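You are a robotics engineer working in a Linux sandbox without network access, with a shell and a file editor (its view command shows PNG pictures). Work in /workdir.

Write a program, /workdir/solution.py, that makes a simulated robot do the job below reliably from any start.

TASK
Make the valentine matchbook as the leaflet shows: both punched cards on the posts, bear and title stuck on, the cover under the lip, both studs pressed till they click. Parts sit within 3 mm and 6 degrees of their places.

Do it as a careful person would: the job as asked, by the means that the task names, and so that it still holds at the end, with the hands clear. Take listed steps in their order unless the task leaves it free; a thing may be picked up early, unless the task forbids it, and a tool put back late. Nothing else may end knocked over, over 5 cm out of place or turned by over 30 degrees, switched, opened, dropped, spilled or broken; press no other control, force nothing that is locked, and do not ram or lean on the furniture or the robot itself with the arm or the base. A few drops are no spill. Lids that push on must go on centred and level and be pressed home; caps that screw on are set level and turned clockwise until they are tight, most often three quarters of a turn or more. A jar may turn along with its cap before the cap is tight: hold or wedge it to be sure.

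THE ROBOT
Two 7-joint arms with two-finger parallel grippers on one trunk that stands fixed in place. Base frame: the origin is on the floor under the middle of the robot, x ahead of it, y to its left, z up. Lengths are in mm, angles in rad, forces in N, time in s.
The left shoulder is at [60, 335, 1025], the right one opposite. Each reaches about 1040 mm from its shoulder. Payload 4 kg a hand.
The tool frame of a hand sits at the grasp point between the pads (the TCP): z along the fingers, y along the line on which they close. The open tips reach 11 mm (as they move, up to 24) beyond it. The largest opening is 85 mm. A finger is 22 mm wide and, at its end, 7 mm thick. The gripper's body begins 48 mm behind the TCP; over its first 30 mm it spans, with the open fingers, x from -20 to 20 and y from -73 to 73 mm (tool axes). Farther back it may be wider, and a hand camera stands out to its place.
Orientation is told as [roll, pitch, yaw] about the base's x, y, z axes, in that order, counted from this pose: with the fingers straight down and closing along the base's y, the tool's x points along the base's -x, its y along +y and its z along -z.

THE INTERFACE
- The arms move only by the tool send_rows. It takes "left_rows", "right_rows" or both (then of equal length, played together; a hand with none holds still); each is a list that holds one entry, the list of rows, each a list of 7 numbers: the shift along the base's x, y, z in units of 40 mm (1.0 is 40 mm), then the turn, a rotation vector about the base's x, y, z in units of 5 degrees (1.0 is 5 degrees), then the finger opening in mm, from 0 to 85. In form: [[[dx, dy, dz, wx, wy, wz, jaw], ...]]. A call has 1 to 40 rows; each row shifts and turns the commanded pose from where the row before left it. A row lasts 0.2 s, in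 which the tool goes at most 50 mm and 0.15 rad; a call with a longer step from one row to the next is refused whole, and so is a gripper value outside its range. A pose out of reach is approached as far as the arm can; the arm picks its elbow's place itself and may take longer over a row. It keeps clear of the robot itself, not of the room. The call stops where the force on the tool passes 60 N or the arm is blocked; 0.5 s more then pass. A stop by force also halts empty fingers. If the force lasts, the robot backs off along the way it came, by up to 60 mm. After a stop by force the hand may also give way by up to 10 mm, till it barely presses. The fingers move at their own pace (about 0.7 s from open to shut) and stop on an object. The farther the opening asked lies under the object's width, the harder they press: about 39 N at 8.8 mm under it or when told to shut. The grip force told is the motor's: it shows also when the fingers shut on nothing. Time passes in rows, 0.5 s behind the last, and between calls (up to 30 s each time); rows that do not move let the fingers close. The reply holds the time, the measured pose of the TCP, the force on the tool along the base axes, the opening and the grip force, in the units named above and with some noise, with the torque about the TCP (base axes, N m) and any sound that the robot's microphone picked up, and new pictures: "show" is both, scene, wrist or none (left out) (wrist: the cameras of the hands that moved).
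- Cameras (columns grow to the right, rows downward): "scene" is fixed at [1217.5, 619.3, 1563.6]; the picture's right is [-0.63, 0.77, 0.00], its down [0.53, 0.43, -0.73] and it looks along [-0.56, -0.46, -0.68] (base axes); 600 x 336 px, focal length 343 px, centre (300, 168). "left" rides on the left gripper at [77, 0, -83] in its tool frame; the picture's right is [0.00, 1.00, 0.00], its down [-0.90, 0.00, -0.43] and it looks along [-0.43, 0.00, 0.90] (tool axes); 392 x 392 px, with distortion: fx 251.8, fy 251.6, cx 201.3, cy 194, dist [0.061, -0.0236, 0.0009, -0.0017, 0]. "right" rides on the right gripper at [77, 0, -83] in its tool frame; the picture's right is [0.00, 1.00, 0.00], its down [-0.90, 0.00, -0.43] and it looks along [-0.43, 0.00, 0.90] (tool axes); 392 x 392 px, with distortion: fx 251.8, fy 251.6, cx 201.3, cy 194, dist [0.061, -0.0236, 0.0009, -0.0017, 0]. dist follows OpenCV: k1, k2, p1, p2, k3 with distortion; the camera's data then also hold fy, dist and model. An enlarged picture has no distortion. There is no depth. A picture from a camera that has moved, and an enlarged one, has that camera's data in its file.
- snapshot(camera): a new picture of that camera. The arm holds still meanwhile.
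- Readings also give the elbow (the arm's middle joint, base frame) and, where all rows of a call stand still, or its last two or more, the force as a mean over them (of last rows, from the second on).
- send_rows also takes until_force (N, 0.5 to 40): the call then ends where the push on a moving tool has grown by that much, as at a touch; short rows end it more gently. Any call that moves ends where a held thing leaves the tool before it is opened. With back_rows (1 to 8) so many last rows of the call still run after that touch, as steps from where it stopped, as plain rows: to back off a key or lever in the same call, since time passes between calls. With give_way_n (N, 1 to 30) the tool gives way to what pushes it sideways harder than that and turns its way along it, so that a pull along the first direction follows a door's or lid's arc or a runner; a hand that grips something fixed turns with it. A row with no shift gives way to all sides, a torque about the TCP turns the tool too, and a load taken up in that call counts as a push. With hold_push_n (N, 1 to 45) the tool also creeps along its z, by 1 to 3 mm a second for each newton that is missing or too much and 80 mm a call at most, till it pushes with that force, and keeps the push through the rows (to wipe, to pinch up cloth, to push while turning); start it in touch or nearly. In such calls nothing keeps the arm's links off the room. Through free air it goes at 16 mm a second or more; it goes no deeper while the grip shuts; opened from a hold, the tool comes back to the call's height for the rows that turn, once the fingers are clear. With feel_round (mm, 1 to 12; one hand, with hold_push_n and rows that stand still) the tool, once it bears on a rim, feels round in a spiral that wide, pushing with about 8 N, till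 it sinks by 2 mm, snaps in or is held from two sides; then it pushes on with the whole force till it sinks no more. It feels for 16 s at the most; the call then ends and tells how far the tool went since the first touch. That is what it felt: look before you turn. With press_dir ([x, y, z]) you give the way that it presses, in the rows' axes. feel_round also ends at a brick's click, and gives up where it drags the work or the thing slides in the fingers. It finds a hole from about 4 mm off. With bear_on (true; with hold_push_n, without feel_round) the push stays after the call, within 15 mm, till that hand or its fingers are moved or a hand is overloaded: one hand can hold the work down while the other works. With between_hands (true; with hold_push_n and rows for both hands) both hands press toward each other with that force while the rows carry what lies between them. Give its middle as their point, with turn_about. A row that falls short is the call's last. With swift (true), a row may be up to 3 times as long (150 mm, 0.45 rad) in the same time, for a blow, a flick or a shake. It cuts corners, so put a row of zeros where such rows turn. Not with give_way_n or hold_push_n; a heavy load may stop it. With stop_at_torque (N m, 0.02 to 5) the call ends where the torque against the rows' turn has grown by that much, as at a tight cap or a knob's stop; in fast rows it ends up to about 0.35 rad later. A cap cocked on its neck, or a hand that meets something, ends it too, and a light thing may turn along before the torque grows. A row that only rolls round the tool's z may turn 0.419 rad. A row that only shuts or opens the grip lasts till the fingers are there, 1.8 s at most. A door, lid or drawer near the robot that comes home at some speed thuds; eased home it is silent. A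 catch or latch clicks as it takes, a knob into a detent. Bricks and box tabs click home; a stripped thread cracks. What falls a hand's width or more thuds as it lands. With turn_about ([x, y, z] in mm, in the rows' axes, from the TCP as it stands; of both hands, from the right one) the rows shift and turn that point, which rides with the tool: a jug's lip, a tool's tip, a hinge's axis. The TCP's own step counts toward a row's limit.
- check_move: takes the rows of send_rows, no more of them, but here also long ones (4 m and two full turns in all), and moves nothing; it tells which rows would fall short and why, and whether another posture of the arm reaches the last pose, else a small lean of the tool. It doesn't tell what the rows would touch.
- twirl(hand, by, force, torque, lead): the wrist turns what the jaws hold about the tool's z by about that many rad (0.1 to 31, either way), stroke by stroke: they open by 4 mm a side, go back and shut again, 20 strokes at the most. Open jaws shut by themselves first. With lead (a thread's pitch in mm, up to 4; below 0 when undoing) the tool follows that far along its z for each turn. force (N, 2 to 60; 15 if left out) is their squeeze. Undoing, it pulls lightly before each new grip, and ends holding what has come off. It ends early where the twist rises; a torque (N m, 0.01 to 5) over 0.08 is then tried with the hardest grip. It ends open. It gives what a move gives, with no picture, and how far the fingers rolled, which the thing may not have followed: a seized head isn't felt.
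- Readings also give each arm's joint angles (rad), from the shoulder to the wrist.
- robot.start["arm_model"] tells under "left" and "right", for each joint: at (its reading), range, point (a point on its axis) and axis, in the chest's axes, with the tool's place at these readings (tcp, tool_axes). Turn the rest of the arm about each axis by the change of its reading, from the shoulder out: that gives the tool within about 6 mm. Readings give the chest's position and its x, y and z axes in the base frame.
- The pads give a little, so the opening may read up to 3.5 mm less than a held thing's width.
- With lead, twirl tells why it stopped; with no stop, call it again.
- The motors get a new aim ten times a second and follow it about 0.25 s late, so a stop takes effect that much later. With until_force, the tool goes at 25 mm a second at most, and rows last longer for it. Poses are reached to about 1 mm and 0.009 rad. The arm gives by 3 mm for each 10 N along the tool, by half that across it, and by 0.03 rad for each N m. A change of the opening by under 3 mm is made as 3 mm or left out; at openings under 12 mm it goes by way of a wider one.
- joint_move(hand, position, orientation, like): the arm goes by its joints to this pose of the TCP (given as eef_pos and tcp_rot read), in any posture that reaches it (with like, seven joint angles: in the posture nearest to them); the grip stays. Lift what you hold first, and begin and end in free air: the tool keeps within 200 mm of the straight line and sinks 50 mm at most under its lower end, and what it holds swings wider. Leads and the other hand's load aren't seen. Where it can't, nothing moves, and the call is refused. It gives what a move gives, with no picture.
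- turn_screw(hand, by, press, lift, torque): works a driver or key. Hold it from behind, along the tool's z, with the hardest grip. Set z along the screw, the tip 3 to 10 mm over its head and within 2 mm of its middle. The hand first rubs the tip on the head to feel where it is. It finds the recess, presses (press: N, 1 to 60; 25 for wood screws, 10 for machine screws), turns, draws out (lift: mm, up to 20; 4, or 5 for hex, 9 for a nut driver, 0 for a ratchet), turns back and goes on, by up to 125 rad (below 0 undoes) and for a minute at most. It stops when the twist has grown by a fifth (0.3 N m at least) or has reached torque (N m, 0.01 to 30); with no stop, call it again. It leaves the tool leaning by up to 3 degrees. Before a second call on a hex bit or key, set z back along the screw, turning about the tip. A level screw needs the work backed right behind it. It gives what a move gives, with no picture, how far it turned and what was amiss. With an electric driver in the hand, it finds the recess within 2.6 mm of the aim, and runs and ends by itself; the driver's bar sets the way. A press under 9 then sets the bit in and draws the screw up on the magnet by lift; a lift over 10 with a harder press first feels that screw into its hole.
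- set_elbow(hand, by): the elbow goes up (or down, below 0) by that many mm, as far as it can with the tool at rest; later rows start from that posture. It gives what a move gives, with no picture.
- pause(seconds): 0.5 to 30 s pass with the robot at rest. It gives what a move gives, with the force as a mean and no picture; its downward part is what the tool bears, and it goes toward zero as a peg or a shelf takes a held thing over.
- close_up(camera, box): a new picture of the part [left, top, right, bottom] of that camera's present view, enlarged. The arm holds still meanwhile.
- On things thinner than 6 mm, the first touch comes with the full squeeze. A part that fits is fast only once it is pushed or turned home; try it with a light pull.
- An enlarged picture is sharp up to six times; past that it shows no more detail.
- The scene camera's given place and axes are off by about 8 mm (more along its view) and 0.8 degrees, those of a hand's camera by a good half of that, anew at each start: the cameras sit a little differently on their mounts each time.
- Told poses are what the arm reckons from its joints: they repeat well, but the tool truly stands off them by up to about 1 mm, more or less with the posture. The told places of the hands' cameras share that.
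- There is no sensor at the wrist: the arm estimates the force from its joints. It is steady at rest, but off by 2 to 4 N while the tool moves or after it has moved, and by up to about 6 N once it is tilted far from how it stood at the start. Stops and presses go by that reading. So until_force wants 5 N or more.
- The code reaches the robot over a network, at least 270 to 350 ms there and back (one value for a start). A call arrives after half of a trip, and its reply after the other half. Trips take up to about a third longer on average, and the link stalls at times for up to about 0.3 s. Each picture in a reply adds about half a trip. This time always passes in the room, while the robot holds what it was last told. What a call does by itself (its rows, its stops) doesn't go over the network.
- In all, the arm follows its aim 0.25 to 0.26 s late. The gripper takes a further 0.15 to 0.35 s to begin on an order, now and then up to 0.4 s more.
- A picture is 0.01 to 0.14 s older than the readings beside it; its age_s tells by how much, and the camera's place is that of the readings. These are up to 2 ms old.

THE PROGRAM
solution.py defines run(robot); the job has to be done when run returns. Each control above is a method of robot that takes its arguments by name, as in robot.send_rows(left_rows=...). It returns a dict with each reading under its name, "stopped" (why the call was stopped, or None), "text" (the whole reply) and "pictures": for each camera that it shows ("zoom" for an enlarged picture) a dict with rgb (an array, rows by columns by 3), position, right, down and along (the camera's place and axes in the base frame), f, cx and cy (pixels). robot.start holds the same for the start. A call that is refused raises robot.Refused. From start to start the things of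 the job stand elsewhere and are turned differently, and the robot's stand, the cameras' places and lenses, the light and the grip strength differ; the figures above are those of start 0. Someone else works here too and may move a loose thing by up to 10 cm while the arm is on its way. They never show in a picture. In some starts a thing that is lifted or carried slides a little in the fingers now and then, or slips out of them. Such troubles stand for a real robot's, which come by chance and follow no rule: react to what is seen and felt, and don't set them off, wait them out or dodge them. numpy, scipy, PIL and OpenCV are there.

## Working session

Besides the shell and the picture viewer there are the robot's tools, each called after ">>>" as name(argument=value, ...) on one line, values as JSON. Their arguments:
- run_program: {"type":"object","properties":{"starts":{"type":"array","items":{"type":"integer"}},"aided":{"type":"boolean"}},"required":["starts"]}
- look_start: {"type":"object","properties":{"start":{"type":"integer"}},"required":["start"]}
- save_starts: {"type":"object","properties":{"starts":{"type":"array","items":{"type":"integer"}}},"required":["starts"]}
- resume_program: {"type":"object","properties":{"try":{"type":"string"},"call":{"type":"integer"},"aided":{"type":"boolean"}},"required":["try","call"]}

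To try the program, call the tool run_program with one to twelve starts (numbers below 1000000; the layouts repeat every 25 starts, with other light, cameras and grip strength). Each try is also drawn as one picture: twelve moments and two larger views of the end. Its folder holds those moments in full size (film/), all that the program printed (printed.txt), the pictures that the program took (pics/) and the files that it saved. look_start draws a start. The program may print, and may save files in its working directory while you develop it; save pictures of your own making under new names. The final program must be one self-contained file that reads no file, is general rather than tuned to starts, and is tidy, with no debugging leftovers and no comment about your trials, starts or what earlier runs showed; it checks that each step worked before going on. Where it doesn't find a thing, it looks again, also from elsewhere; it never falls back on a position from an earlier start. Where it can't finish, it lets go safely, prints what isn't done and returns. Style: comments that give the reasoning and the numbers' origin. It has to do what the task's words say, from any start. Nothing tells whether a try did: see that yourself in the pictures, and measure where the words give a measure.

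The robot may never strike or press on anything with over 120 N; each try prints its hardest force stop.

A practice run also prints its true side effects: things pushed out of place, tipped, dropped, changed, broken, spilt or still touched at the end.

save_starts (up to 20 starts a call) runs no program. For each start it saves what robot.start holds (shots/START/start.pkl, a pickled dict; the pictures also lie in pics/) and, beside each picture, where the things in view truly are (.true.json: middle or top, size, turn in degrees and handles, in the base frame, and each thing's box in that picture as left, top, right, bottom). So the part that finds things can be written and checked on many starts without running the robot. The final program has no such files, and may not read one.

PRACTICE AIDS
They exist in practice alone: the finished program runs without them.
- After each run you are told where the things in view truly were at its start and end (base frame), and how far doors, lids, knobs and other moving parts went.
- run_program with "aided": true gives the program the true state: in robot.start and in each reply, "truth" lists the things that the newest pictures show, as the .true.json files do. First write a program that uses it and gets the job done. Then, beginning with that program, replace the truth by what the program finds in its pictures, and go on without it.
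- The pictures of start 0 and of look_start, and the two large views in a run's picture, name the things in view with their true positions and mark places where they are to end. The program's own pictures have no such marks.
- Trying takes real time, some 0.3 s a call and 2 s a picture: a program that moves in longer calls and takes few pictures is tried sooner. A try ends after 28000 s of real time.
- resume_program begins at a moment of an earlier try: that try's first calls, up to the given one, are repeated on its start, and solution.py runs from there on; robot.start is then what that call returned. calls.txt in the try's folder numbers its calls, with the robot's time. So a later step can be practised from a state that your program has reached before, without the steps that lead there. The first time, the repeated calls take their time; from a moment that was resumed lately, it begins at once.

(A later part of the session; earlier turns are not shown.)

```bash
cd /workdir; cat src/b_kit.py src/c_job.py src/g_main.py
```

```text
# ---------------------------------------------------------------- the kit

WRAP_Z = 769.0                              # first guess of the wrap's height; each hand then feels it
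MAT, TABLE = -11.0, -19.0                   # heights under the wrap's upper face
WRAP = Outline(box(-35, 35, -147, 82), 1.0, spacing=3)
POSTS, POST_TOP = ((18, 43), (-18, 43)), 6.6
CLOSED, COVER_TOP = Outline(box(-35, 35, -51.5, 51), 1.0, spacing=3), 7.3
LIP, LIP_TOP, STUD_TOP = Outline(box(-35, 35, 28.5, 51), 1.0), 7.8, 17.0
SOCKET = Outline([1.3 * heading(a)[:2] for a in range(0, 360, 20)], 0.0)
HOLDERS, HOLDER_TOP, HOLDER_FLOOR = ((-75, -160), (-75, -205)), -2.5, -6.7
CARD = Outline(box(-29, 29, -48, 48), 1.2, holes=[(-18, 41, 3), (18, 41, 3)])
TITLE = Outline([(-28, -7), (28, -7), (28, 7), (-28, 7), (-20.4, 0)], 2.0)
BEAR = Outline([(-7.5, -32), (-2.8, -31.5), (-0.5, -29), (6.8, -28.1), (8.2, -26), (8.5, -23), (11.2, -19.8),
                (10.6, -18.3), (7.8, -17.8), (7.4, -13), (12.4, -4.6), (12.7, -0.7), (9, 5.1), (9.4, 15.5),
                (5.2, 16.9), (4.6, 26.1), (6, 30.4), (4.2, 32.1), (-0.8, 30.3), (-5.9, 32.2), (-7.6, 30.3),
                (-5.9, 25.6), (-6.2, 17.1), (-9.4, 15.8), (-9.4, 3.7), (-12, 0.9), (-12.8, -2.3), (-9.4, -10.8),
                (-6.8, -13.1), (-7.4, -18.1), (-11.2, -21.9), (-9.2, -24.3), (-10, -26), (-9.4, -30.5)], 2.4)

# Boxes (x0, x1, y0, y1, top, slant in x per height) that a hand keeps out of: table, board, the craft
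# things behind the board, and the leaflet's slanting stand on its left with the ribs that prop it.
ROOM = [(-160, 900, -900, 900, TABLE, 0), (-105, 95, -300, 240, MAT, 0), (150, 900, -900, 900, 40, 0),
        (-135, -62, 258, 750, 250, 0.52), (-60, 110, 330, 750, 250, 0)]
# What stands on the board, in the same form: the plinth under the wrap, the parts' beds, the stud holders.
FIXTURES = [(-31, 31, -115, 62, -1, 0), (20, 50, 152, 218, 1, 0), (20, 50, -278, -212, 1, 0),
            (-65, -55, 152, 188, 1, 0), (-75, -44, -269, -261, 1, 0)]
FIXTURES += [(x - 7, x + 7, y - 7, y + 7, HOLDER_TOP, 0) for x, y in HOLDERS]


def bounds(points):
    """The box under these points."""
    (x0, y0, _), (x1, y1, top) = np.min(points, 0), np.max(points, 0)
    return x0, x1, y0, y1, top, 0


def grown(boxes, sideways, upward):
    return np.add(boxes, (-sideways, sideways, -sideways, sideways, upward, 0)).tolist()


def heights(boxes, points):
    """How high the boxes stand at each point."""
    x0, x1, y0, y1, top, _ = np.transpose(boxes)
    x, y = points[:, :1], points[:, 1:2]
    return np.where((x0 <= x) & (x <= x1) & (y0 <= y) & (y <= y1), top, TABLE).max(1)


@cache
def hand_balls(opening):
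    """Points and balls (x, y, z, radius) that stand for fingers, links, body, camera and wrist, in the tool frame."""
    end, half = tip(opening), opening / 2
    fingers = [(x, side * (half + out), end - back, 0) for x in (-11, -4, 4, 11) for side in (-1, 1)
               for out, back in ((0, 0), (0, 12), (0, 24), (7, 0), (7, 6), (14, 12), (14, 24))]
    links = [(0, side * (half / 2 + 30), -30, 18) for side in (-1, 1)]
    body = [(0, y, -63, 24) for y in (-50, -17, 17, 50)]
    return np.array(fingers + links + body + [(77, 0, -95, 25)] + [(0, 0, z, 46) for z in range(-125, -310, -45)])


def clearance(pose, balls, boxes):
    """The least distance between a hand and boxes that stand on the ground; pose and boxes share one frame."""
    x, y, z = pose(balls[:, :3]).T[..., None]
    x0, x1, y0, y1, top, slant = np.transpose(boxes)
    gaps = np.stack([np.maximum(x0 + slant * z - x, x - x1 - slant * z), np.maximum(y0 - y, y - y1), z - top])
    distance = np.linalg.norm(np.maximum(gaps, 0), axis=0) + np.minimum(gaps.max(0), 0)
    return (distance - balls[:, 3:]).min()


def pinch(point, axes, opening, depth):
    """The pose in which the pads close round `point` and their lowest corner is `depth` under it."""
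    slope = axes[2, 0]
    low = np.clip(25 * slope, -11, 11)      # the more the hand leans, the nearer its low corner the pad bears
    return posed(vec(-low, 0, tip(opening)), axes, point - UP * (depth - (11 - abs(low)) * abs(slope)))


def paint(corners, size, step, yaw):
    """A polygon as a mask on a square plane_grid, turned by yaw."""
    corners = np.array(corners)[:, :2] @ turn(yaw * UP)[:2, :2].T
    mask = np.zeros((int(2 * size / step + 1.5),) * 2, np.uint8)
    cv2.fillPoly(mask, [np.round(((corners + size) / step)[:, ::-1] * 16).astype(np.int32)], 1, shift=4)
    return mask


def flatten(picture, image, frame, half_x, half_y, step):
    """A plane as seen from straight above; what is out of view gets the picture's median."""
    blur = max(0.5, 0.4 * step / picture.pixel_size(frame.origin))
    grid = plane_grid(frame, half_x, half_y, step)
    return cv2.merge([np.nan_to_num(picture.sample(channel, grid), nan=np.median(channel)).astype(np.float32)
                      for channel in cv2.split(cv2.GaussianBlur(image, (0, 0), blur))])


def sweep(picture, image, around, half, outline, yaws, step, rate):
    """Try a shape at all places and yaws on a plane. Gives the frame that `rate` scores best, and that score."""
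    size = np.ceil((np.linalg.norm(outline.corners, axis=1).max() + 8) / step) * step
    flat = flatten(picture, image, around, half[0] + size, half[1] + size, step)
    best = (around, -np.inf)
    for yaw in yaws:
        score = rate(flat, paint(outline.corners, size, step, yaw).astype(np.float32), size, yaw)
        score = np.where(score <= 1, score, -1)         # a blank patch has no correlation
        i, j = np.unravel_index(score.argmax(), score.shape)
        if score[i, j] > best[1]:
            best = (around.moved(vec(i * step - half[0], j * step - half[1], 0), yaw * UP), float(score[i, j]))
    return best


def widened(mask, pixels):
    return np.float32(cv2.distanceTransform(np.uint8(mask == 0), cv2.DIST_L2, cv2.DIST_MASK_PRECISE) <= pixels + 0.3)


def search(picture, image, around, half, outline, yaws, step=2.0, rim=8.0):
    """Where a bright shape with a dark rim fits best. Gives its frame and the correlation."""
    def rate(flat, shape, *_):
        return cv2.matchTemplate(flat, shape, cv2.TM_CCOEFF_NORMED, mask=widened(shape, rim / step))

    return sweep(picture, image, around, half, outline, yaws, step, rate)


class Part:
    """A flat part, pinched across x. Its bed is given on the board, its place on the book."""

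    yaws = range(-90, 90, 10)               # most outlines are the same both ways round; a fall does not turn it that far

    def __init__(self, name, outline, bed, place):
        self.name, self.outline, self.place = name, outline, vec(*place)
        self.bed = vec(*bed, outline.thickness + 1)
        self.half = np.abs(outline.corners).max(0)[:2]
        self.width = 2 * self.half[0]
        self.area = np.pad(2.0 * np.argwhere(paint(outline.corners, 50, 2, 0)) - 50, ((0, 0), (0, 1)))
        self.frame = None                   # where it was last known to lie
        self.face = None                    # the picture in which it was first found, and its frame there
        self.lost = True                    # whenever it may not lie there
        self.misses = 0                     # how often in a row it could not be lifted

    def hunt(self, picture, around, half, yaws, step):
        """Its rough frame and a score. If it was never seen, it has to stand out from the dark mat."""
        if self.face is None:
            return search(picture, picture.red(), around, half, self.outline, yaws, step, 4)
        return self.recognise(picture, around, half, yaws, step)


class Card(Part):
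    depth, least_depth = 3.8, 3.0           # how far the finger tips should, and must, get under its upper face
    spots, spins = (-10, -20, -33, 5, 20, 33, -38, 38), (0,)        # where and which way it can be pinched

    def grips(self):
        """Points along y and leans; upright and near the middle if the room allows."""
        return [(y, lean) for ys in (self.spots[:3], self.spots[3:]) for lean in range(0, 50, 10) for y in ys]

    @staticmethod
    def colour(picture, frame):
        return picture.colour(plane_grid(frame.moved((0, 22, 0)), 20, 12, 2))       # no finger hides this end

    def recognise(self, picture, around, half, yaws, step):
        """By its hue alone, which is all that tells the pink card from the wrap."""
        return search(picture, picture.likeness(self.colour(*self.face), 0.1, 0.15), around, half, CARD, yaws, step, 6)

    def follow(self, picture, guess, freedom, reach=2):
        """Its exact frame, if the guess is right to within `reach`, and the share of its edge that was seen."""
        frame, agree = fit(picture, picture.likeness(self.colour(picture, guess), 0.33, 0.25), guess, CARD, reach, freedom)
        log("card", frame.seen_from(guess), rotvec(frame.seen_from(guess).axes), agree.mean())
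        return frame, agree.mean()

    def see(self, picture, guess):
        """Its exact frame within 10 mm and 8 degrees of a guess, and a score."""
        image = picture.likeness(self.colour(picture, guess), 0.1, 0.15)
        frame, likeness = search(picture, image, guess, (10, 10), CARD, range(-8, 9, 2), 1, 4)
        frame, share = self.follow(picture, frame, vec(9, 9, 0.3, 0.5, 0.5, 9), 3)
        return frame, (likeness + share) / 2


class Sticker(Part):
    """It is pinched at `hold` along y and pinned down at `pin`. It is thick enough to be taken off a bare top.

    Its route from the bed does not run along any edge, over which it could tumble glue side up if it fell.
    """

    spots, spins = (0, -8, 8), (0, 90, -90)

    def __init__(self, name, outline, bed, place, hold, pin, route):
        super().__init__(name, outline, bed, place)
        self.hold, self.pin, self.route = hold, pin, route
        self.depth, self.least_depth = outline.thickness + 1.2, outline.thickness - 0.8

    def grips(self):
        return [(self.hold, 45)]            # so far over, the hand leaves room for the other

    def recognise(self, picture, around, half, yaws, step):
        """By its print as first seen, whatever lies behind it."""
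        def rate(flat, shape, size, yaw):
            first, frame = self.face
            face = flatten(first, first.rgb, frame.moved((0, 0, 0), -yaw * UP), size, size, step)
            return cv2.matchTemplate(tint(flat), tint(face), cv2.TM_CCOEFF_NORMED, mask=shape)

        return sweep(picture, picture.rgb, around, half, self.outline, yaws, step, rate)

    def see(self, picture, guess):
        """Its exact frame within 8 mm and 12 degrees of a guess, and a score."""
        if self.face is not None:
            return self.recognise(picture, guess, (8, 8), np.arange(-12, 12.1, 0.75), 0.5)
        frame, likeness = self.hunt(picture, guess, (10, 10), range(-8, 9, 4), 1)
        frame, agree = fit(picture, picture.red(), frame, self.outline, 3, vec(9, 9, 0.3, 0.1, 0.1, 9))
        return frame, (likeness + agree.mean()) / 2


class Title(Sticker):
    def hunt(self, picture, around, half, yaws, step):
        """As a red bar: its fine print is only recognised once its height and slope are known."""
        return search(picture, picture.redness(), around, half, self.outline, yaws, step, 4)


# ---------------------------------------------------------------- the job

CORNER = vec(-11, 0, tip(0))                # the low corner of shut fingers when the camera is on the upper side
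PRESSER = orient(118, 60, 118)              # the left hand's thin way in beside the right one, clear of the stand
CALIBRATION_VIEWS = {                       # yaw, distance, lean, bearing of the lean, place along the wrap
    "right": [(-10, 280, 0, 180, -60), (-270, 230, 10, -90, -60), (-180, 200, 25, 180, -30), (-90, 140, 20, -90, 30)],
    "left": [(10, 280, 0, 180, 0), (270, 230, 10, 135, -30), (180, 200, 25, 180, -30), (90, 140, 15, 135, 20)]}


class Bench:
    """The two arms at the board: getting about, and finding the wrap."""

    def __init__(self, robot):
        self.shared = {"reply": robot.start, "snaps": 0}
        self.left, self.right = Arm(robot, "left", self.shared), Arm(robot, "right", self.shared)
        self.board = self.book = None       # the wrap where it first lay, and where it lies now

    def hands(self):
        return [arm for arm in (self.right, self.left) if not arm.busy]

    def apart(self, poses, opening):
        """Whether the right hand keeps clear of the left one, if that is busy, in all these poses."""
        ours, theirs = hand_balls(opening), hand_balls(0)
        return not self.left.busy or all(
            (cdist(pose(ours[:, :3]), self.left.tool(theirs[:, :3])) - ours[:, 3:] - theirs[:, 3]).min() > 8 for pose in poses)

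    def free(self, arm, pose, opening, boxes=(), margin=1.0):
        return (arm.reaches(pose) and clearance(pose.seen_from(self.board), hand_balls(opening), ROOM + list(boxes)) > margin
                and self.apart([pose], opening))

    def route(self, arm, pose, jaw, height):
        """Up, over and down, with the finger tips at least `height` over the wrap on the way.

        The left hand comes in by a gate in front of the leaflet's stand. The right one turns farther out if it has to.
        """
        level = self.board.origin[2] + height + 24
        start, end = (raised(frame, max(0, level - frame.origin[2])) for frame in (arm.tool, pose))
        if arm is self.left and (self.board.local(start.origin)[1] > 260) != (self.board.local(end.origin)[1] > 260):
            return start, Frame(self.board(-150, 130, 220), orient(70)), end, pose
        for out in (0, 100, 200):
            first, last = (Frame(frame.origin - (0, out, 0), frame.axes) for frame in (start, end))
            if self.apart(arm.between(first, last, 20), max(arm.jaw, jaw or 0)):
                break
        return (start, first, last, end, pose) if out else (start, end, pose)

    def rest(self, arm, jaw=None, unwind=False):
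        arm.go(*self.route(arm, arm.home, jaw, 55), jaw=jaw)
        log("rest", arm.side, np.degrees(arm.reading("joint angles")).round())
        if unwind or arm.flipped or not arm.stands_at(arm.home):
            arm.unwind()

    def travel(self, arm, pose, jaw=None, height=55.0):
        """Go to a pose. An empty hand whose joints are in the way starts afresh from its rest."""
        for again in (False, True):
            if arm.source is None and (again or arm.flipped):
                self.rest(arm, unwind=again)
            arm.go(*self.route(arm, pose, jaw, height), jaw=jaw)
            if arm.stands_at(pose):
                return
        raise Failure(f"the {arm.side} arm did not reach the pose asked of it")

    def make_way(self, arm):
        """Send the other hand to its rest, unless it is there or busy."""
        other = self.left if arm is self.right else self.right
        if not other.busy and np.linalg.norm(other.tool.origin - other.home.origin) > 20:
            self.rest(other)

    def let_go(self, arm):
        """Put what the hand holds back where it came from, and lift the hand clear."""
        if arm.source is not None:
            with suppress(Failure):
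                self.travel(arm, raised(arm.source, 12))
                arm.lower(arm.source, 5, 0.5)
            arm.release(arm.reading("grip_width") + 10)
        if arm.tool.origin[2] < WRAP_Z + 70:
            arm.go(raised(arm.tool, 30), speed=6)

    @contextmanager
    def guarded(self):
        """If what is done within fails, say why and free the hands, ready for another try."""
        try:
            yield
        except Failure as failure:
            print(f"trouble: {failure}")
            log("TROUBLE", failure); truth(self.left.robot, *(["stud"] if 'stud' in self.now else ["punched", "padded"]), cam="scene")
            for arm in self.hands():
                with suppress(Failure):
                    self.let_go(arm)
            checkpoint(self, "trouble")

    def viewpoint(self, arm, target, yaw, distance, lean=0.0, toward=None, aside=10.0):
        """A pose with the target `distance` from the camera and `aside` degrees off the fingers' direction.

        The wrist leans toward the shoulder, or as asked, by as much more or less as reach and room need.
        """
        toward = bearing(arm.shoulder - target) if toward is None else toward
        anchor = CAMERA + distance * (turn(vec(0, -aside, 0)) @ UP)
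        for more, swing in itertools.product([*range(0, 45, 3), -10, -20], (0, -25, 25)):
            pose = posed(anchor, orient(yaw, lean + more, toward + swing), target)
            if self.free(arm, pose, 85, margin=12):
                return pose
        raise Failure(f"the {arm.side} hand cannot look at {np.round(target)}")

    def find_wrap(self):
        """Find the long bright wrap on the dark board, from high above."""
        for y in (-60, -200, 60):
            self.right.go(Frame((560, y, 1090), orient(-20, 10, 180)))
            picture = self.right.snapshot()
            frame, score = search(picture, picture.red(), Frame((640, y, WRAP_Z)), (159, 219), WRAP,
                                  range(-24, 25, 3), step=3, rim=18)
            frame, agree = fit(picture, picture.red(), frame, WRAP)
            log("wrap coarse", frame, score, agree.mean())
            if score > 0.7 and agree.mean() > 0.6:
                self.book = self.board = frame
                return
        raise Failure("the wrap is not to be seen on the table")

    def calibrate(self, arm):
        """Find how the camera sits on its mount, from views of the wrap and a touch. Gives the wrap's frame."""
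        shots = []
        for yaw, distance, lean, toward, y in CALIBRATION_VIEWS[arm.side]:
            self.travel(arm, self.viewpoint(arm, self.book(0, y, 0), yaw, distance, lean, toward, aside=18), jaw=85)
            picture = arm.zoom(self.book(WRAP.corners), margin=18)
            frame, agree = fit(picture, picture.red(), self.book, WRAP, 14, vec(20, 20, 5, 0.5, 0.5, 5))
            log("view", arm.side, yaw, frame, agree.mean())
            if agree.mean() > 0.45:
                shots.append((picture, trace(picture, picture.red(), frame, WRAP, 2.0)))
        if len(shots) < 3:
            raise Failure(f"the {arm.side} camera does not show the wrap well enough")
        seen = self.solve_mount(shots, self.book, 20.0)[1]
        axes = orient(-90, 30, -90) if arm is self.right else PRESSER
        self.travel(arm, posed(CORNER, axes, seen(0, -10, 7)), jaw=0)
        if not arm.press(5, depth=20):
            raise Failure("the wrap is not felt where it is seen")
        height = arm.tool(CORNER)[2] + 0.3  # pad and card give that much under 5 N
        log("felt", seen, height, arm.reading("ft_force"))
        arm.shift(15 * UP)
        arm.mount, wrap = self.solve_mount(shots, raised(seen, height - seen.origin[2]), 0.1)
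        return wrap

    @staticmethod
    def solve_mount(shots, guess, height_error):
        # Unknowns and their spreads: the mount, the wrap's place and yaw, and the arm's own error in each view.
        spread = np.r_[4, 4, 10, [0.3] * 3, 20, 20, height_error, 5, ([0.4] * 3 + [0.05] * 3) * len(shots)]

        def wrap(c):
            return guess.level().moved(c[6:9], c[9] * UP)

        def errors(c):
            return np.concatenate([misfit(p.mounted(c[:6] + own, 0), wrap(c), WRAP, *edges)
                                   for (p, edges), own in zip(shots, c[10:].reshape(-1, 6))])

        c = np.zeros(len(spread))
        for weigh in (lambda r: r / 3, tamed):
            c = least_squares(lambda c: np.r_[weigh(errors(c)), c / spread], c, x_scale=spread, method="lm").x
        log("mount", c[:6], wrap(c), "rms", np.median(np.abs(errors(c))))
        return c[:6], wrap(c)

    def set_up(self):
        """Find the wrap and bring both hands to agree on where it is."""
        for arm in (self.left, self.right):
            arm.go(raised(arm.tool, arm.home.origin[2] - arm.tool.origin[2]))
            arm.unwind()
        self.find_wrap()
        self.book = self.board = self.calibrate(self.right)
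        self.rest(self.right)
        self.left.bias = self.book.origin - self.calibrate(self.left).origin
        self.rest(self.left)


class Matchbook(Studs):
    """The job, step by step."""

    def persist(self, step, *arguments, tries=12):
        """Repeat a step until it has worked."""
        for again in range(tries):
            with self.guarded():
                if again and self.book is not None and len(self.hands()) == 2:
                    self.look_at_book()
                return step(*arguments)
        raise GiveUp(f"gave up after {tries} tries")

    def find_parts(self):
        """Get to know how each part looks while it lies alone on its bed."""
        for part in sorted(self.parts, key=lambda part: part.bed[1]):
            if part.lost:
                self.find_part(part)

    def fold(self):
        """Fold both flaps. The left hand stays on the lip, which would spring back."""
        self.check_card(self.right, self.parts[1])      # sticking the bear on may have lifted it
        self.gather_studs(2)
        self.make_way(self.left)
        self.fold_cover(); checkpoint(self, "cover")
        self.right.busy = True
        self.persist(self.fold_lip, tries=3)
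        self.right.busy, self.left.busy, self.closed = False, True, True
        self.right.ease()
        self.right.shift(15 * UP, speed=4)

    def leave_lip(self):
        self.left.busy = False
        self.left.ease()
        self.left.shift(20 * UP, speed=4)
        self.left.shift(self.book.axes @ vec(-20, 40, 20))

    def first_stud(self):
        self.fasten(18)
        hinges(self.left.robot, "stud 1")
        self.leave_lip()

    def steps(self):
        blue, pink, bear, title = self.parts
        return [("finding the wrap", self.persist, self.set_up),
                ("finding the parts", self.persist, self.find_parts),
                ("standing the studs up", self.gather_studs, 2),
                ("threading the blue card", self.persist, self.thread_card, blue),
                ("threading the pink card", self.persist, self.thread_card, pink),
                ("sticking the bear on", self.persist, self.stick, bear),
                ("folding cover and lip", self.fold),
                ("pressing the first stud in", self.persist, self.first_stud),
                ("pressing the second stud in", self.persist, self.fasten, -18),
                ("sticking the title on", self.persist, self.stick, title)]

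    def make(self):
        steps = self.steps()
        steps = steps[getattr(self, "resume", 0):]  # DEBUG
        try:
            while steps:
                self.now = steps[0][0]  # DEBUG
                _, step, *arguments = steps[0]
                step(*arguments)
                checkpoint(self, self.now)
                steps.pop(0)
        except Exception as trouble:        # whatever it was, the hands have to end empty and clear
            log("CRASH", where(), repr(trouble))
            print(f"stopped: {trouble}")
            for name, *_ in steps:
                print(f"not done: {name}")
        for arm in (self.right, self.left):
            with suppress(Failure):
                self.let_go(arm)
        for arm in (self.left, self.right):
            with suppress(Failure):
                arm.go(arm.home) if self.board is None else self.rest(arm)


def run(robot):
    Matchbook(robot).make()
```

```bash
cd /workdir; cat src/e_folds.py; cat dev/e12.py; cat dev/build.sh; cat dev/ed.py
```

```text
LIP_HOLES = np.array([(-18, 69.5, 0), (18, 69.5, 0)])       # while the lip lies open
LIP_HOLE = Outline([2.2 * heading(a)[:2] for a in range(0, 360, 20)], 0.0)


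class Flap:
    """A narrow strip and a panel that hinge on one end of the back, and the hand that folds them.

    Pushing on the panel bends the inner crease alone, and card springs back. So each crease is first
    overbent by itself: the inner one by pushing, the outer one by pinching the panel and swinging it.
    """

    def __init__(self, book, arm, side, strip, x, edge):
        self.book, self.arm, self.side, self.strip, self.x, self.edge = book, arm, side, strip, x, edge

    def step(self, inner, outer, along, roll, pitch, opening, off=0.5, outside=0.0):
        """Pose and opening that put the outer finger's tip `along` the panel, `off` its outer face.

        inner and outer are the creases' angles; the wrist leans outward by roll, toward the robot by pitch.
        """
        a, c = np.radians(inner), np.radians(inner + outer)
        out = 52 + self.strip * np.cos(a) + along * np.cos(c) + off * np.sin(c)
        up = -0.5 + self.strip * np.sin(a) + along * np.sin(c) - off * np.cos(c)
        axes = self.book.axes @ turn(vec(-self.side * roll, 0, 0)) @ orient(180, pitch, 180)
        anchor = vec(self.edge, -self.side * (opening / 2 + outside), tip(opening))
        return posed(anchor, axes, self.book(self.x, self.side * out, up)), opening

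    def play(self, steps, speed):
        try:
            self.arm.play([self.step(*step) for step in steps], speed)
        except Slip:                        # the flap stays between the fingers, so folding can go on
            self.arm.play([self.step(*steps[-1])], speed)
        if VERBOSE: hinges(self.arm.robot, str(steps[-1][:2]))


class Folds(Placing):
    def fold_cover(self):
        left, right = self.left, self.right
        cover = Flap(self.book, right, -1, 7, 0, 0)
        self.hold_book()
        start = cover.step(0, 0, 93, 45, 0, 30, 3.7)[0]
        self.travel(right, raised(start, 30), jaw=30)
        self.fit_book(right.zoom(self.book(WRAP.corners)))
        cover.book = self.book
        right.lower(cover.step(0, 0, 93, 45, 0, 30, 3.7)[0], 6, 0)
        cover.play([(0, 0, 85, 45, 0, 30, 4)], 3)
        cover.play([(3, 3, 84.5, 45, 0, 30, 4), (8, 7, 83, 45, 0, 30, 3), (17, 13, 78, 45, 0, 30, 2)]
                   + [(inner, 10, 75, 45, 0, 30) for inner in (35, 50, 65, 80, 95, 108, 118)], 8)
        cover.play([(105, 7, 75, 40, 5, 30), (95, 7, 75, 30, 10, 30), (85, 5, 75, 15, 20, 30), (77, 3, 75, 10, 30, 30)], 8)
        cover.play([(77, 3, 75, 10, 30, opening) for opening in (20, 10, 0, 0, 0)], 3)
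        cover.play([(inner, 80 - inner, 75, 10, 30, 0) for inner in (60, 40, 20, 0, -22)], 2)
        cover.play([(-22, angle + 22, 75, 90 - angle, 30, 0) for angle in (88, 94)], 8)
        cover.play([(inner, 94 - inner, 75, -4, 30, 0) for inner in (0, 20, 35, 50)], 2)
        cover.play([(50, 44, 75, -4, 30, opening) for opening in (10, 20, 30)], 3)
        cover.play([(56, 56, 72, 5, 20, 30), (62, 62, 68, 25, 10, 30), (70, 70, 65, 45, 0, 30),
                    (76, 76, 65, 45, 0, 30, 2)], 8)
        cover.play([(76, 76, 65, 45, 0, opening, 2) for opening in (20, 10, 0)], 3)
        left.shift(8 * UP, speed=3, rest=0)
        left.shift(self.book.axes @ vec(-20, 30, 30), speed=10)
        cover.play([(85, 85, 65, 45, 0, 0, 4), (90, 90, 62, 45, 0, 0, 7)], 5)
        if not right.press(10, depth=24):
            raise Failure("the right hand does not get the cover down")
        log("cover held", self.book.local(right.tool(0, 7, tip(0))), right.reading("ft_force"))
        hinges(right.robot, "cover down")

    def check_cover(self, picture):
        """The folded cover ends short of the posts: the card's pink shows between them, but not behind them."""
        card, cover = (tint(picture.colour(plane_grid(self.book.moved(middle), 10, half, 1)), 0.1)
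                       for middle, half in (((2, 45, 2.4), 3), ((12, 26, COVER_TOP), 6)))
        log("cover check", np.linalg.norm(card - cover))
        if np.linalg.norm(card - cover) < 0.035:    # a third of what the two colours differ by
            raise Failure("the cover does not lie over the cards")

    def find_open_lip(self, picture):
        """By its two holes, through which the dark mat shows; a finger hides part of its end."""
        holes = [search(picture, -picture.red(), self.book.moved(hole), (6, 6), LIP_HOLE, [0], 0.25, 2.5) for hole in LIP_HOLES]
        shifts = self.book.local([hole.origin for hole, _ in holes]) - LIP_HOLES
        log("open lip", shifts, *[score for _, score in holes])
        if min(score for _, score in holes) < 0.6 or np.linalg.norm(shifts[0] - shifts[1]) > 2.5:
            raise Failure("the lip does not lie open where it should")
        self.book = self.book.moved(shifts.mean(0))

    def fold_lip(self):
        left = self.left
        lip = Flap(self.book, left, 1, 8, -22, -11)
        self.travel(left, raised(lip.step(0, 0, 32, 40, 30, 30, 4)[0], 25), jaw=30, height=35)
        picture = left.zoom(self.book([(x, y, 0) for x in (-35, 35) for y in (50, 82)]), margin=15)
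        self.find_open_lip(picture)
        self.check_cover(picture)
        lip.book = self.book
        left.lower(lip.step(0, 0, 28, 40, 30, 30, 4)[0], 8, 3, 0)
        lip.play([(0, 0, 18.5, 40, 30, 30, 4.3)], 3)
        lip.play([(3, 3, 18, 40, 30, 30, 3.5), (10, 8, 17, 40, 30, 30, 2.5), (22, 12, 15, 40, 30, 30, 1.5)]
                 + [(inner, 8, 13, 40, 30, 30) for inner in (42, 57, 72, 87, 102, 118)], 3)
        lip.play([(95, 7, 13, 30, 30, 30), (85, 5, 12, 20, 30, 30), (77, 3, 11, 10, 30, 30)], 3)
        lip.play([(77, 3, 11, 10, 30, opening) for opening in (20, 10, 0, 0, 0)], 3)
        lip.play([(inner, 80 - inner, 11, 10, 30, 0) for inner in (60, 40, 20, 0)] + [(0, 85, 11, 5, 30, 0)], 2)
        lip.play([(inner, 85 - inner, 11, 5, 30, 0) for inner in (20, 35, 48)], 2)
        left.grip(30)                       # the arm keeps still: the fingers open late and would carry the lip along
        lip.play([(45, 38, 11, 5, 30, 30), (56, 56, 12, 10, 30, 30), (62, 62, 13, 25, 30, 30), (70, 70, 13, 40, 30, 30)], 3)
        lip.play([(76, 76, 8, 42, 30, 30, 0.5, 7), (81, 81, 9, 45, 30, 30, 0.5, 7)], 1.5)
        lip.play([(81, 81, 9, 45, 30, opening, 0.5, 7) for opening in (25, 20, 15, 10, 0, 0, 0)], 1)
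        lip.play([(85, 85, 9, 40, 30, 0, 0.5, 7)], 1)
        self.seat_lip()

    def lip_error(self):
        """By how much the lip's free hole lies beyond its post.

        The book creeps by up to 2 mm in folding, so small errors are told by where the post's brass begins in the hole.
        """
        around = self.book.moved((18, 43, LIP_TOP))
        picture = self.left.zoom(around.origin, 16)
        darkness = -np.minimum(picture.red(), 1.8 * picture.rgb[..., 2])    # red and white count alike, brass as dark
        hole, score = search(picture, darkness, around, (2, 8), LIP_HOLE, [0], 0.25, 2.5)
        if score < 0.5:
            raise Failure("the lip's hole is not to be seen")
        brass = picture.sample(picture.yellowness(), plane_grid(hole, 0.5, 2.5, 0.1)).mean(0) > 0.065
        beyond, rim = around.local(hole.origin)[1], np.argmax([*brass, True]) / 10 - 2.5
        log("hole", around.local(hole.origin), score, -1.8 - rim, self.book.local(self.left.tool(-11, -7, tip(0))), self.left.reading("ft_force")); keep("hole", picture, around=around)
        hinges(self.left.robot, "lip down")
        return beyond if beyond > 3.5 else -1.8 - rim   # in a seated hole the brass begins 1.8 mm short of the middle

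    def seat_lip(self):
        """Press the lip down and work it along till its holes lie over the posts."""
        left, along = self.left, self.book.axes[:, 1]
        if not left.press(4, depth=14):
            raise Failure("the left hand does not get the lip down")
        error = self.lip_error()
        if error < -1.4:                    # the foot leans in; pressed beyond the posts, the lip levers it up
            left.ease()
            left.shift(6 * UP - 7 * along, speed=2)
            left.press(6, depth=14)
        for _ in range(4):                  # after more steps than these the finger would run off the lip
            if abs(error) > 1.4:            # a stud's point finds the post through a hole that is this far off
                left.shift(-np.sign(error) * 2 * along, speed=0.5, rest=2)
                error = self.lip_error()
        if abs(error) > 3:
            raise Failure("the lip's holes do not come over the posts")
import random
DROPS={}; J=[None]
_go=Arm.go
def _g(arm,*poses,speed=35.0,jaw=None):
    name=short(getattr(J[0],'now','')) if J[0] else None
    if arm.source is not None and DROPS.get(name) and speed==12:
        f=DROPS[name].pop(0); arm.aim=arm.tool; rows=[r for p in poses for r in arm.rows_to(p,12)]
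        d=np.cumsum([np.hypot(r[0],r[1]) for r in rows]); n=int(np.searchsorted(d,d[-1]*f))+1
        arm.jaw=min(85,arm.reading('grip_width')+12); rows=rows[:n]; rows[-1][6]=arm.jaw
        try: arm.send(rows,rest=3)
        except Slip: pass
        arm.source=None; arm.aim=arm.tool
        raise Slip(f'forced drop {name} {f:.2f}')
    _go(arm,*poses,speed=speed,jaw=jaw)
Arm.go=_g
def prepare(j):
    J[0]=j; rnd=random.Random(int(abs(j.right.tool.origin[0])*100)); u=rnd.uniform
    DROPS.update({'parked':[u(.2,1),u(.5,1)],'stud1':[u(.05,1)],'stud2':[u(.05,1)]})
def job(robot):
    if 'STATE' in globals():
        st=state(); j=restore(robot,Matchbook,st)
        if st['name']=='trouble':
            j.resume=NAMES.index(short(j.now))
            if not j.left.busy: j.look_at_book()
        else: j.resume=NAMES.index(st['name'])+1
    else:
        j=Matchbook(robot); _T[0]=j.shared
    if 'prepare' in globals(): prepare(j)
    j.make()
#!/bin/bash
# build.sh [experiment] [run checkpoint-or-time]: the latter two embed a saved state and print the call to resume from
cd /workdir; cat src/*.py dev/dbg.py ${1:-dev/e1.py} > solution.py
if [ -n "$2" ]; then python3 - "$2" "$3" <<'P'
import sys,glob,base64
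d=glob.glob(f'/workdir/runs/{sys.argv[1]}')[0]
f=sorted(glob.glob(f'{d}/s*{sys.argv[2]}*.st'))[-1]; t=float(f.split('/s')[-1].split('_')[0])
open('/workdir/solution.py','a').write(f'\nSTATE={base64.b64encode(open(f,"rb").read())!r}\n')
print(f,''.join(l for l in open(d+'/calls.txt') if f" {t} " in l)[:400])
P
fi
python3 -m py_compile solution.py; true
def sub(f,a,b,n=1):
    f=f if '/' in f else __import__('glob').glob(f'/workdir/src/{f}_*.py')[0]
    s=open(f).read(); assert s.count(a)>=1,(f,a); open(f,'w').write(s.replace(a,b) if n==0 else s.replace(a,b,n))
def between(f,a,b,new):
    "replace from the start of a up to (not including) b"
    f=f if '/' in f else __import__('glob').glob(f'/workdir/src/{f}_*.py')[0]
    s=open(f).read(); i=s.index(a); k=s.index(b,i+1) if b else len(s); open(f,'w').write(s[:i]+new+s[k:])
```

```bash
cd /workdir; cat src/d_parts.py
```

```text
# ---------------------------------------------------------------- cards and stickers

PITCH = 4.5     # a card is threaded holes first: at this slope they reach the bottom with the finger tips


class Book(Bench):
    """Keeping track of the book, which lies loose and creeps when it is touched, and of what lies about."""

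    def __init__(self, robot):
        super().__init__(robot)
        self.closed = False
        self.parts = [Card("blue card", CARD, bed=(35, 185), place=(0, 2, 1.2)),
                      Card("pink card", CARD, bed=(35, -245), place=(0, 2, 2.4)),
                      Sticker("bear", BEAR, bed=(-60, 168), place=(0, -7.5, 4.8), hold=-8, pin=17,
                              route=[(-60, 118), (0, 118)]),
                      Title("title", TITLE, bed=(-60, -265), place=(0, -35, 9), hold=0, pin=3, route=[(-12, -265)])]

    def set_up(self):
        super().set_up()
        for part in self.parts:
            part.frame = self.board.moved(part.bed)

    def things(self, but=None):
        """Boxes for all that a part may lie on or a finger run into, in the board's frame."""
        body, top = (CLOSED, COVER_TOP) if self.closed else (WRAP, 0)
        half, post_top = (7, STUD_TOP) if self.closed else (3, POST_TOP)
        shapes = [self.book(body.corners + top * UP)]
        shapes += [self.book([(x - half, y - half, post_top), (x + half, y + half, post_top)]) for x, y in POSTS]
        shapes += [part.frame(part.outline.corners) for part in self.parts if part is not but]
        return ROOM[:2] + FIXTURES + [bounds(self.board.local(points)) for points in shapes]

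    def move_book(self, frame):
        self.book = Frame(vec(*frame.origin[:2], self.book.origin[2]), frame.level().axes)

    def fit_book(self, picture):
        outline, frame, reach, along = WRAP, self.book, 6, 5
        if self.closed:                     # its cover may be skewed, so the red lip alone tells the place along y
            frame = fit(picture, picture.redness(), raised(self.book, COVER_TOP), LIP, 4)[0]
            outline, reach, along = CLOSED, 2.5, 0.01
        frame, agree = fit(picture, picture.red(), frame, outline, reach, vec(5, along, 0.2, 0.05, 0.05, 3))
        log("book", frame.seen_from(self.board), agree.sum())
        if agree.sum() < 25:
            raise Failure("the wrap is no longer where it was")
        self.move_book(frame)

    def measure_book(self, arm):
        """From where the hand stands. Gives the picture."""
        picture = arm.zoom(self.book((CLOSED if self.closed else WRAP).corners), margin=20)
        self.fit_book(picture)
        return picture

    def look_at_book(self):
        """Find the book within 10 cm of where it was, in a view that no hand hides."""
        arm = self.right
        self.make_way(arm)
        self.travel(arm, self.viewpoint(arm, self.book(0, 0 if self.closed else -30, 0), -90, 270, 25, -90, aside=25), jaw=85)
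        picture = arm.snapshot()
        image, outline, height = (picture.redness(), LIP, COVER_TOP) if self.closed else (picture.red(), WRAP, 0)
        frame, score = search(picture, image, raised(self.book, height), (100, 100), outline, range(-21, 22, 3))
        log("book coarse", frame.seen_from(self.board), score)
        if score > 0.55:                    # else a fallen part spoils its shape, and its edges have to tell
            self.move_book(frame)
        truth(arm.robot, "wrap", cam="right")
        return self.measure_book(arm)

    def see_socket(self, picture, x):
        """The mouth of the post at x: a grey spot in a ring of brass, which the red lip may partly cover."""
        def contrast(flat, mouth, *_):
            ring = widened(mouth, 7) - mouth
            return cv2.matchTemplate(flat, ring / ring.sum() - mouth / mouth.sum(), cv2.TM_CCORR)

        image = np.clip(picture.yellowness() + self.closed * picture.redness(), 0, 0.2)
        socket, score = sweep(picture, image, self.book.moved((x, 43, POST_TOP)), (7, 7), SOCKET, [0], 0.1, contrast)
        log("socket", self.book.local(socket.origin), score)
        if score < (0.09 if self.closed else 0.02):     # a mouth gives 0.12 or more in the lip, 0.03 or more in the open
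            raise Failure("a post's mouth is not to be seen")
        return socket

    def find_posts(self, picture):
        """The wrap's edges give its frame; the posts, which matter most, refine it unless they are hidden."""
        self.fit_book(picture)
        with suppress(Failure):
            a, b = (self.book.local(self.see_socket(picture, x).origin) - (x, 43, POST_TOP) for x in (18, -18))
            if np.linalg.norm(a - b) < 1.5:
                self.book = self.book.moved((a + b) / 2)

    def on_book(self, part, end=82):
        """Whether a part's middle lies on the book, short of this y."""
        x, y, z = self.book.local(part.frame.origin)
        return abs(x) < 35 and (-53 if self.closed else -147) < y < end and z > -3

    def bear_on(self, spot, force, step=1.0):
        """The left hand comes down on a spot of the book and stays there."""
        pose = posed(CORNER, self.book.axes @ PRESSER, self.book(spot))
        self.travel(self.left, raised(pose, 15), jaw=0, height=25)
        self.left.lower(pose, 8, 2)
        if not self.left.press(force, step, depth=16):
            raise Failure("the left hand does not get a hold on the book")

    def hold_book(self, part=None):
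        """On the shut cover, between the posts, or beside a part that lies there."""
        x, y, _ = self.book.local(part.frame.origin) if part else (0, 0, 0)
        beside = (x - 24 if x > -4 else x + 24, y + 20, 2.4)
        self.bear_on((0, 15, COVER_TOP) if self.closed else (0, 46, 2.4) if y < 5 else beside, 6, step=2)

    def lift_left(self):
        """Take the left hand off the book without dragging it."""
        self.left.ease()
        self.left.shift(12 * UP, speed=3, rest=0)
        self.left.shift(self.book.axes @ vec(-20, 35, 25))


class Fetching(Book):
    """Finding a flat part and taking it, on its bed or wherever it has come to lie."""

    def look_down(self, arm, point, distance):
        """With the camera straight above, a thing's place in the picture does not depend on its height."""
        toward = bearing(arm.shoulder - point)
        self.make_way(arm)
        self.travel(arm, self.viewpoint(arm, point, toward, distance, 25, toward, aside=25), jaw=85)

    def rests(self, part, frame):
        """The ways in which a part can rest here: as low as the ground allows, tipped over an edge or just beside it."""
        frame = frame.level()
        points, plane = self.board.local(frame(part.area)), np.column_stack([np.ones(len(part.area)), part.area[:, :2]])
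        rises = [heights(grown(self.things(part), doubt, 0), points) + part.outline.thickness - points[:, 2] for doubt in (0, -3)]
        solutions = [linprog([1, *weight], -plane, -rise, bounds=(None, None)).x
                     for rise in rises for weight in ((0, 0), (3, 0), (-3, 0), (0, 3), (0, -3))]
        for z, along_x, along_y in dict.fromkeys(tuple(solution.round(3)) for solution in solutions):
            yield frame.moved(z * UP, np.degrees(np.arctan([along_y, -along_x, 0])))

    def look_closely(self, part, guess):
        """Whether the part lies within 16 mm of a guess. If so, its frame is brought up to date."""
        arm = self.right
        self.look_down(arm, guess.origin, 170)
        picture = arm.zoom(guess(part.outline.corners), margin=25)
        frame, likeness = part.hunt(picture, guess, (16, 16), range(-15, 16, 3), 1)
        frame, score = max((part.see(picture, rest) for rest in self.rests(part, frame)), key=lambda seen: seen[1])
        log("found", part.name, frame.seen_from(self.board), rotvec(frame.level().axes.T @ frame.axes), likeness, score); keep("found", picture, frame=frame)
        truth(arm.robot, part.name.split()[0] + " p", "padded " + part.name, cam=arm.side)
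        if likeness > 0.5 and score > 0.6:
            part.frame, part.face, part.lost = frame, part.face or (picture, frame), False
        return not part.lost

    def find_part(self, part):
        """Look where it last lay; else over the board and the table round it, then closely at the likeliest spots."""
        if self.look_closely(part, part.frame):
            return
        spots = []
        for y in (200, 60, -90, -240):
            around = self.board.moved((-10, y, -2))
            self.look_down(self.right, around.origin, 280)
            picture = self.right.snapshot(); keep("tile", picture)
            spots.append(part.hunt(picture, around, (130, 100), part.yaws, 2))
        log("spotted", part.name, *[v for f, s in spots for v in (self.board.local(f.origin)[:2].round(), s)])
        if part.face is None:               # its shape alone does not tell it from another part
            spots = [spot for spot in spots
                     if not any(near(spot[0].origin, other.frame.origin) for other in self.parts if other is not part)]
        for frame, _ in sorted(spots, key=lambda spot: -spot[1])[:3]:
            with self.guarded():
                if self.look_closely(part, frame):
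                    return
        raise Failure(f"the {part.name} is nowhere to be seen")

    def choose_grip(self, part, frame, grips, end, spin=0):
        """The first grip (arm, point, axes, width, opening, depth) that has room at the part and can bring it to `end`.

        The fingers close across the part's x, or across its y if the grip is spun by a quarter turn.
        """
        boxes, spun, width = grown(self.things(part), 1.5, 0), turn(spin * UP), 2 * part.half[int(spin != 0)]
        arms = [(self.right, -90)] + [(self.left, 90)] * isinstance(part, Card)
        for depth, spare, (y, lean), (arm, toward) in itertools.product((part.depth, part.least_depth), (12, 5), grips, arms):
            point, axes, opening = spun @ vec(0, y, 0), spun @ orient(-90, lean, toward), width + spare
            start, goal = (pinch(f(point), f.axes @ axes, width, depth) for f in (frame, end))
            if (all(self.free(arm, raised(start, up), jaw, boxes, 0.3) for up, jaw in ((0, width), (0, opening), (25, opening)))
                    and all(self.free(arm, raised(goal, up), opening) for up in (0, 25))):
                return arm, point, axes, width, opening, depth
        return None

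    def pick(self, part, arm, point, axes, width, opening, depth):
        """Pinch a part by its edges and lift it. Gives its frame in the tool's."""
        def pose():
            return pinch(part.frame(point), part.frame.axes @ axes, width, depth)

        part.lost = True                    # until it is seen in its place
        part.misses += 1
        self.make_way(arm)
        self.travel(arm, raised(pose(), 25), jaw=opening)
        picture = arm.zoom(part.frame(part.outline.corners), margin=12)
        frame, score = part.see(picture, part.frame)
        log("locate", part.name, frame.seen_from(self.board), score)
        if score < 0.55:
            raise Failure(f"the {part.name} is not where it was")
        part.frame = frame
        arm.lower(pose(), 8, 3, 0)
        if depth < part.depth:              # there is ground under its edges, and the finger tips have to scrape it
            arm.press(3, step=0.7, depth=7)
            log("scraped", arm.tool.origin - pose().origin, arm.aim.origin - pose().origin, arm.reading("ft_force"), arm.lean_and_yaw(axes))
            arm.shift((tip(width) - tip(opening)) * UP, speed=2, rest=0)
        arm.seize(width, width - 3, width - 6)          # gently, lest a card buckle
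        log("gripped", arm.side, point, depth, arm.reading("grip_width"), arm.reading("grasp_force"), arm.tool.origin - pose().origin, arm.reading("ft_force"))
        held = part.frame.seen_from(arm.tool)
        if isinstance(part, Sticker) and self.on_book(part, end=55):    # its glue may have taken there
            self.hold_book(part)
            arm.shift(10 * UP, speed=1)
            log("peeled", arm.reading("ft_force"), arm.tool.origin - pose().origin)
            self.lift_left()
        else:
            arm.shift(10 * UP, speed=5)
        part.misses = 0
        return held

    def plan_slide(self, part, end):
        """A shift after which a card lies flat and can be pinched: off a slope, or part way over an edge."""
        boxes, start = self.things(part), part.frame
        level = self.board.local(start.origin)[2] - part.outline.thickness
        if start.axes[2, 2] < 0.99:         # it leans by over 8 degrees
            foot = Frame(start.origin + 28 * heading(bearing(start.axes[:, 2])), start.axes)
            return next(self.rests(part, foot)).origin - start.origin
        middle = np.array([10 * heading(a) for a in range(0, 360, 45)])
        for angle, distance in itertools.product(sorted(range(-180, 180, 15), key=abs), range(8, 150, 4)):
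            way = heading(self.book.yaw - 90 + angle)
            steps = distance - 6, *np.linspace(0, distance, 6)[1:]
            short, *path = [Frame(start.origin + step * way, start.axes) for step in steps]
            if (heights(boxes, self.board.local(path[-1](middle))).min() > level - 2
                    and all(heights(boxes, self.board.local(frame(part.area[::3]))).max() < level + 1 for frame in path)
                    and self.choose_grip(part, short, part.grips()[:9], end)):
                return distance * way
        raise Failure(f"no hand can take the {part.name} as it lies")

    def slide(self, part, shift):
        """Drag a card by the finger tips, set behind its middle so that they stay over firm ground."""
        arm, jaw, way = self.right, 28, shift / np.linalg.norm(shift)
        spot = vec(*-(way @ part.frame.axes)[:2] * (part.half - 20), 0)
        pose = posed(vec(-11, 0, tip(jaw)), self.board.axes @ orient(-90, 45, -90), part.frame(spot))
        on_book = self.on_book(part, end=5)
        part.lost = True
        self.make_way(arm)
        self.travel(arm, raised(pose, 25), jaw=jaw)
        if on_book:
            self.hold_book()
        arm.lower(pose, 10, 5)
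        arm.press(3, step=1, depth=12)
        arm.shift(1.25 * shift + 5 * way, speed=5)      # it creeps under the fingers by a fifth of the way, and they give
        log("slid", self.board.local(part.frame.origin + shift), arm.reading("ft_force"))
        arm.shift(20 * UP, speed=4)
        if on_book:
            self.lift_left()
            self.look_at_book()

    @staticmethod
    def carry(arm, held, stops):
        arm.go(*[carrying(held, stop) for stop in stops])

    def return_to_bed(self, part, grip):
        arm, held = grip[0], self.pick(part, *grip)
        part.frame = self.board.moved(part.bed)
        self.travel(arm, carrying(held, raised(part.frame, 12)), height=15)
        arm.lower(carrying(held, part.frame), 5, 0)
        arm.release(arm.reading("grip_width") + 12)
        arm.shift(25 * UP, speed=4)

    def take(self, part, end):
        """Get hold of a part so that it can be brought to `end`. Gives the arm and the part's frame in the tool's.

        If it lies badly, any grip will do to put it back on its bed. A card can be slid, too; a sticker clings.
        """
        upright, bed = [(y, lean) for lean in (0, 20, -20) for y in part.spots], self.board.moved(part.bed)
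        for _ in range(4):
            if part.lost:
                self.find_part(part)
            direct = self.choose_grip(part, part.frame, part.grips(), end)
            grips = list(filter(None, [direct, *(self.choose_grip(part, part.frame, upright, bed, spin) for spin in part.spins)]))
            if grips:
                grip = grips[part.misses % len(grips)]      # after a miss, another kind of grip
                if grip is direct:
                    return grip[0], self.pick(part, *grip)
                self.return_to_bed(part, grip)
            elif isinstance(part, Card):
                self.slide(part, self.plan_slide(part, end))
        raise Failure(f"the {part.name} cannot be brought to where a hand can take it")


class Placing(Fetching):
    """Putting the flat parts on the book."""

    def misplacement(self, part):
        """How far a part lies off its place, as a share of what is allowed."""
        error = part.frame.seen_from(self.book.moved(part.place))
        log("misplaced", part.name, error)
        return max(np.linalg.norm(error.origin) / 3, np.linalg.norm(rotvec(error.axes)) / 6)

    def thread_card(self, part):
        def place(height, back=0.0):
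            """The card with its holes' upper rims at this height over the posts' feet."""
            return self.book.moved((0, 43 - back, height), (-PITCH, 0, 0)).moved((0, -41, 0))

        def look():
            return arm.zoom(self.book([(x, y, 4) for x in (-35, 35) for y in (15, 82)]), margin=5)

        def card():
            return held.carried_by(arm.tool)

        if part.lost:
            self.find_part(part)
            if self.misplacement(part) < 0.7:   # it has fallen over the posts just right; on top of them it would lie 3 mm higher
                self.check_card(self.right, part)
                return
        arm, held = self.take(part, place(POST_TOP))
        for _ in range(6):
            # High up the card hides the wrap, and its edges show against the dark mat.
            self.travel(arm, carrying(held, place(45)), height=25)
            held = part.follow(arm.zoom(card()(CARD.corners)), card(), vec(1, 5, 2, 4, 2, 1), 5)[0].seen_from(arm.tool)
            # Just short of the posts, one picture holds both them and the holes.
            arm.lower(carrying(held, place(POST_TOP + 3, back=14)), 6, 0)
            picture = look()
            self.find_posts(picture)
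            held = part.follow(picture, card(), vec(2, 3, 0.05, 0.05, 0.5, 1))[0].seen_from(arm.tool)
            arm.lower(carrying(held, place(POST_TOP + 2)), 5, 3, 1.5, 0)
            log("above", self.book.local(card()(0, 41, 0)))
            arm.shift(-4.5 * UP, speed=1)
            holes = self.book.local(part.follow(look(), card(), vec(2, 0.1, 0.05, 5, 0.5, 1))[0](0, 41, 0))
            log("holes", holes)
            if holes[2] < POST_TOP - 0.7:
                break
            arm.shift(10 * UP, speed=3)
        else:
            raise Failure(f"the {part.name} does not go onto the posts")
        arm.release(part.width + 7)
        arm.shift(25 * UP, speed=8)
        self.check_card(arm, part)

    def check_card(self, arm, part):
        picture = arm.zoom(self.book([(x, y, 0) for x in (-35, 35) for y in (-46, 82)]), margin=5)
        self.fit_book(picture)
        part.frame, score = part.follow(picture, self.book.moved(part.place), vec(2, 3, 0.3, 1, 0.3, 2))
        if score < 0.3 or self.misplacement(part) > 1:
            raise Failure(f"the {part.name} lies off its place")
        part.frame, part.lost = self.book.moved(part.place), False

    def spine_lean(self):
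        """By how much the shut cover overhangs its place; each millimetre is 8 degrees of the spine."""
        picture, cover = self.look_at_book(), raised(self.book, COVER_TOP)
        seen, rays, _ = trace(picture, picture.rgb[..., 2], cover, CLOSED, 4.5)     # it is bluer than plinth and mat
        overhangs = misfit(picture.eye, cover, CLOSED, seen, rays, 1)[CLOSED.normals[seen, 1] < 0]
        log("skew", np.median(overhangs), len(overhangs))
        return np.median(overhangs) if len(overhangs) >= 5 else 0.0

    def square_spine(self):
        """The left hand holds the book by a stud. The right fingers lean into the spine by as much as it will spring back."""
        arm, along = self.right, self.book.axes[:, 1]
        start = posed(vec(11, 0, tip(0)), self.book.axes @ orient(-90, 12, 90), self.book(-18, -58, 1.5))
        self.travel(arm, raised(start, 20), jaw=0)
        self.bear_on((-18, 43, STUD_TOP), 6)
        arm.lower(start, 8, 3, 0)
        log("bears", self.book.local(self.left.tool(CORNER)), self.left.reading("ft_force"), self.book.local(arm.tool(11, 0, tip(0))), arm.reading("ft_force")); hinges(self.left.robot, "bears")
        arm.shift(8 * along, speed=1, rest=2)           # to the spine's foot, and 1.5 mm more for the arm's give
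        log("pushed", self.book.local(self.left.tool(CORNER)), self.left.reading("ft_force"), self.book.local(arm.tool(11, 0, tip(0))), arm.reading("ft_force")); hinges(self.left.robot, "pushed")
        arm.shift(-6 * along, speed=2, rest=0)
        arm.shift(20 * UP)
        self.lift_left()

    def hand_over(self, part):
        """A sticker's glue clings to fingers, so the left hand pins it down before the right one opens.

        The glue takes at a touch. The shut book's spine bears the press like a column and gives way from about 5 N on.
        """
        left, right, unloaded = self.left, self.right, self.left.support
        left.press(4, step=1)
        log("pinned", unloaded, self.book.local(left.tool(CORNER)), left.reading("ft_force"), right.reading("ft_force"))
        spot = left.tool.origin
        right.release(part.width + 7)
        right.shift(-1.5 * UP, speed=1)     # the open fingers keep the book down, should the sticker cling to the left ones
        for _ in range(4):
            if left.support - unloaded < (2.5 if self.closed else 6):
                left.steer(spot, 1)
        log("pressed", self.book.local(left.tool(CORNER)), left.reading("ft_force"))
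        self.lift_left()
        right.shift(self.book.axes @ vec(0, -10, 25), speed=5)

    def stick(self, part):
        def place():
            return self.book.moved(part.place)

        def see(guess):
            frame, score = part.see(arm.zoom(place()(part.outline.corners), margin=20), guess)
            if score < 0.6:
                raise Failure(f"the {part.name} is not over its place")
            return frame

        def pin(x, y, z):
            return posed(CORNER, self.book.axes @ PRESSER, place()(x, part.pin + y, z))

        arm, gap = self.right, 1.6          # the finger tips reach 1.2 mm under the sticker
        self.look_at_book()
        if part.lost:
            self.find_part(part)
        if self.misplacement(part) < 0.8:   # it has fallen just right
            self.rest(arm)
            self.bear_on(part.place + (0, part.pin, 0), 3)
            self.lift_left()
        else:
            held = self.take(part, place())[1]
            from_bed = np.linalg.norm(self.board.local(part.frame.origin) - part.bed) < 15
            stops = [self.board.moved((x, y, 0)) for x, y in part.route] * int(from_bed) + [place()]
            level = place().origin[2] + 10
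            self.carry(arm, held, [raised(frame, level - frame.origin[2]) for frame in [part.frame] + stops])
            self.measure_book(arm)
            self.travel(self.left, pin(-20, 40, 30), jaw=0)
            held = see(held.carried_by(arm.tool)).seen_from(arm.tool)
            arm.lower(carrying(held, place()), 8, 4, gap)
            log("lowered", place().local(held.carried_by(arm.tool).origin), arm.reading("ft_force"))
            self.left.lower(pin(0, 0, gap), 12, 2)
            self.hand_over(part)
        for _ in range(2):                  # a square book reads up to 1.3 mm, as the lip's folds are not exact either
            if not self.closed or self.spine_lean() < 1.8:
                break
            self.square_spine()
        self.look_at_book()
        part.frame, part.lost = see(place()), False
        if self.misplacement(part) > 1:     # pulling it off again would spoil the book
            print(f"not done: the {part.name} has stuck a little off its place")
```

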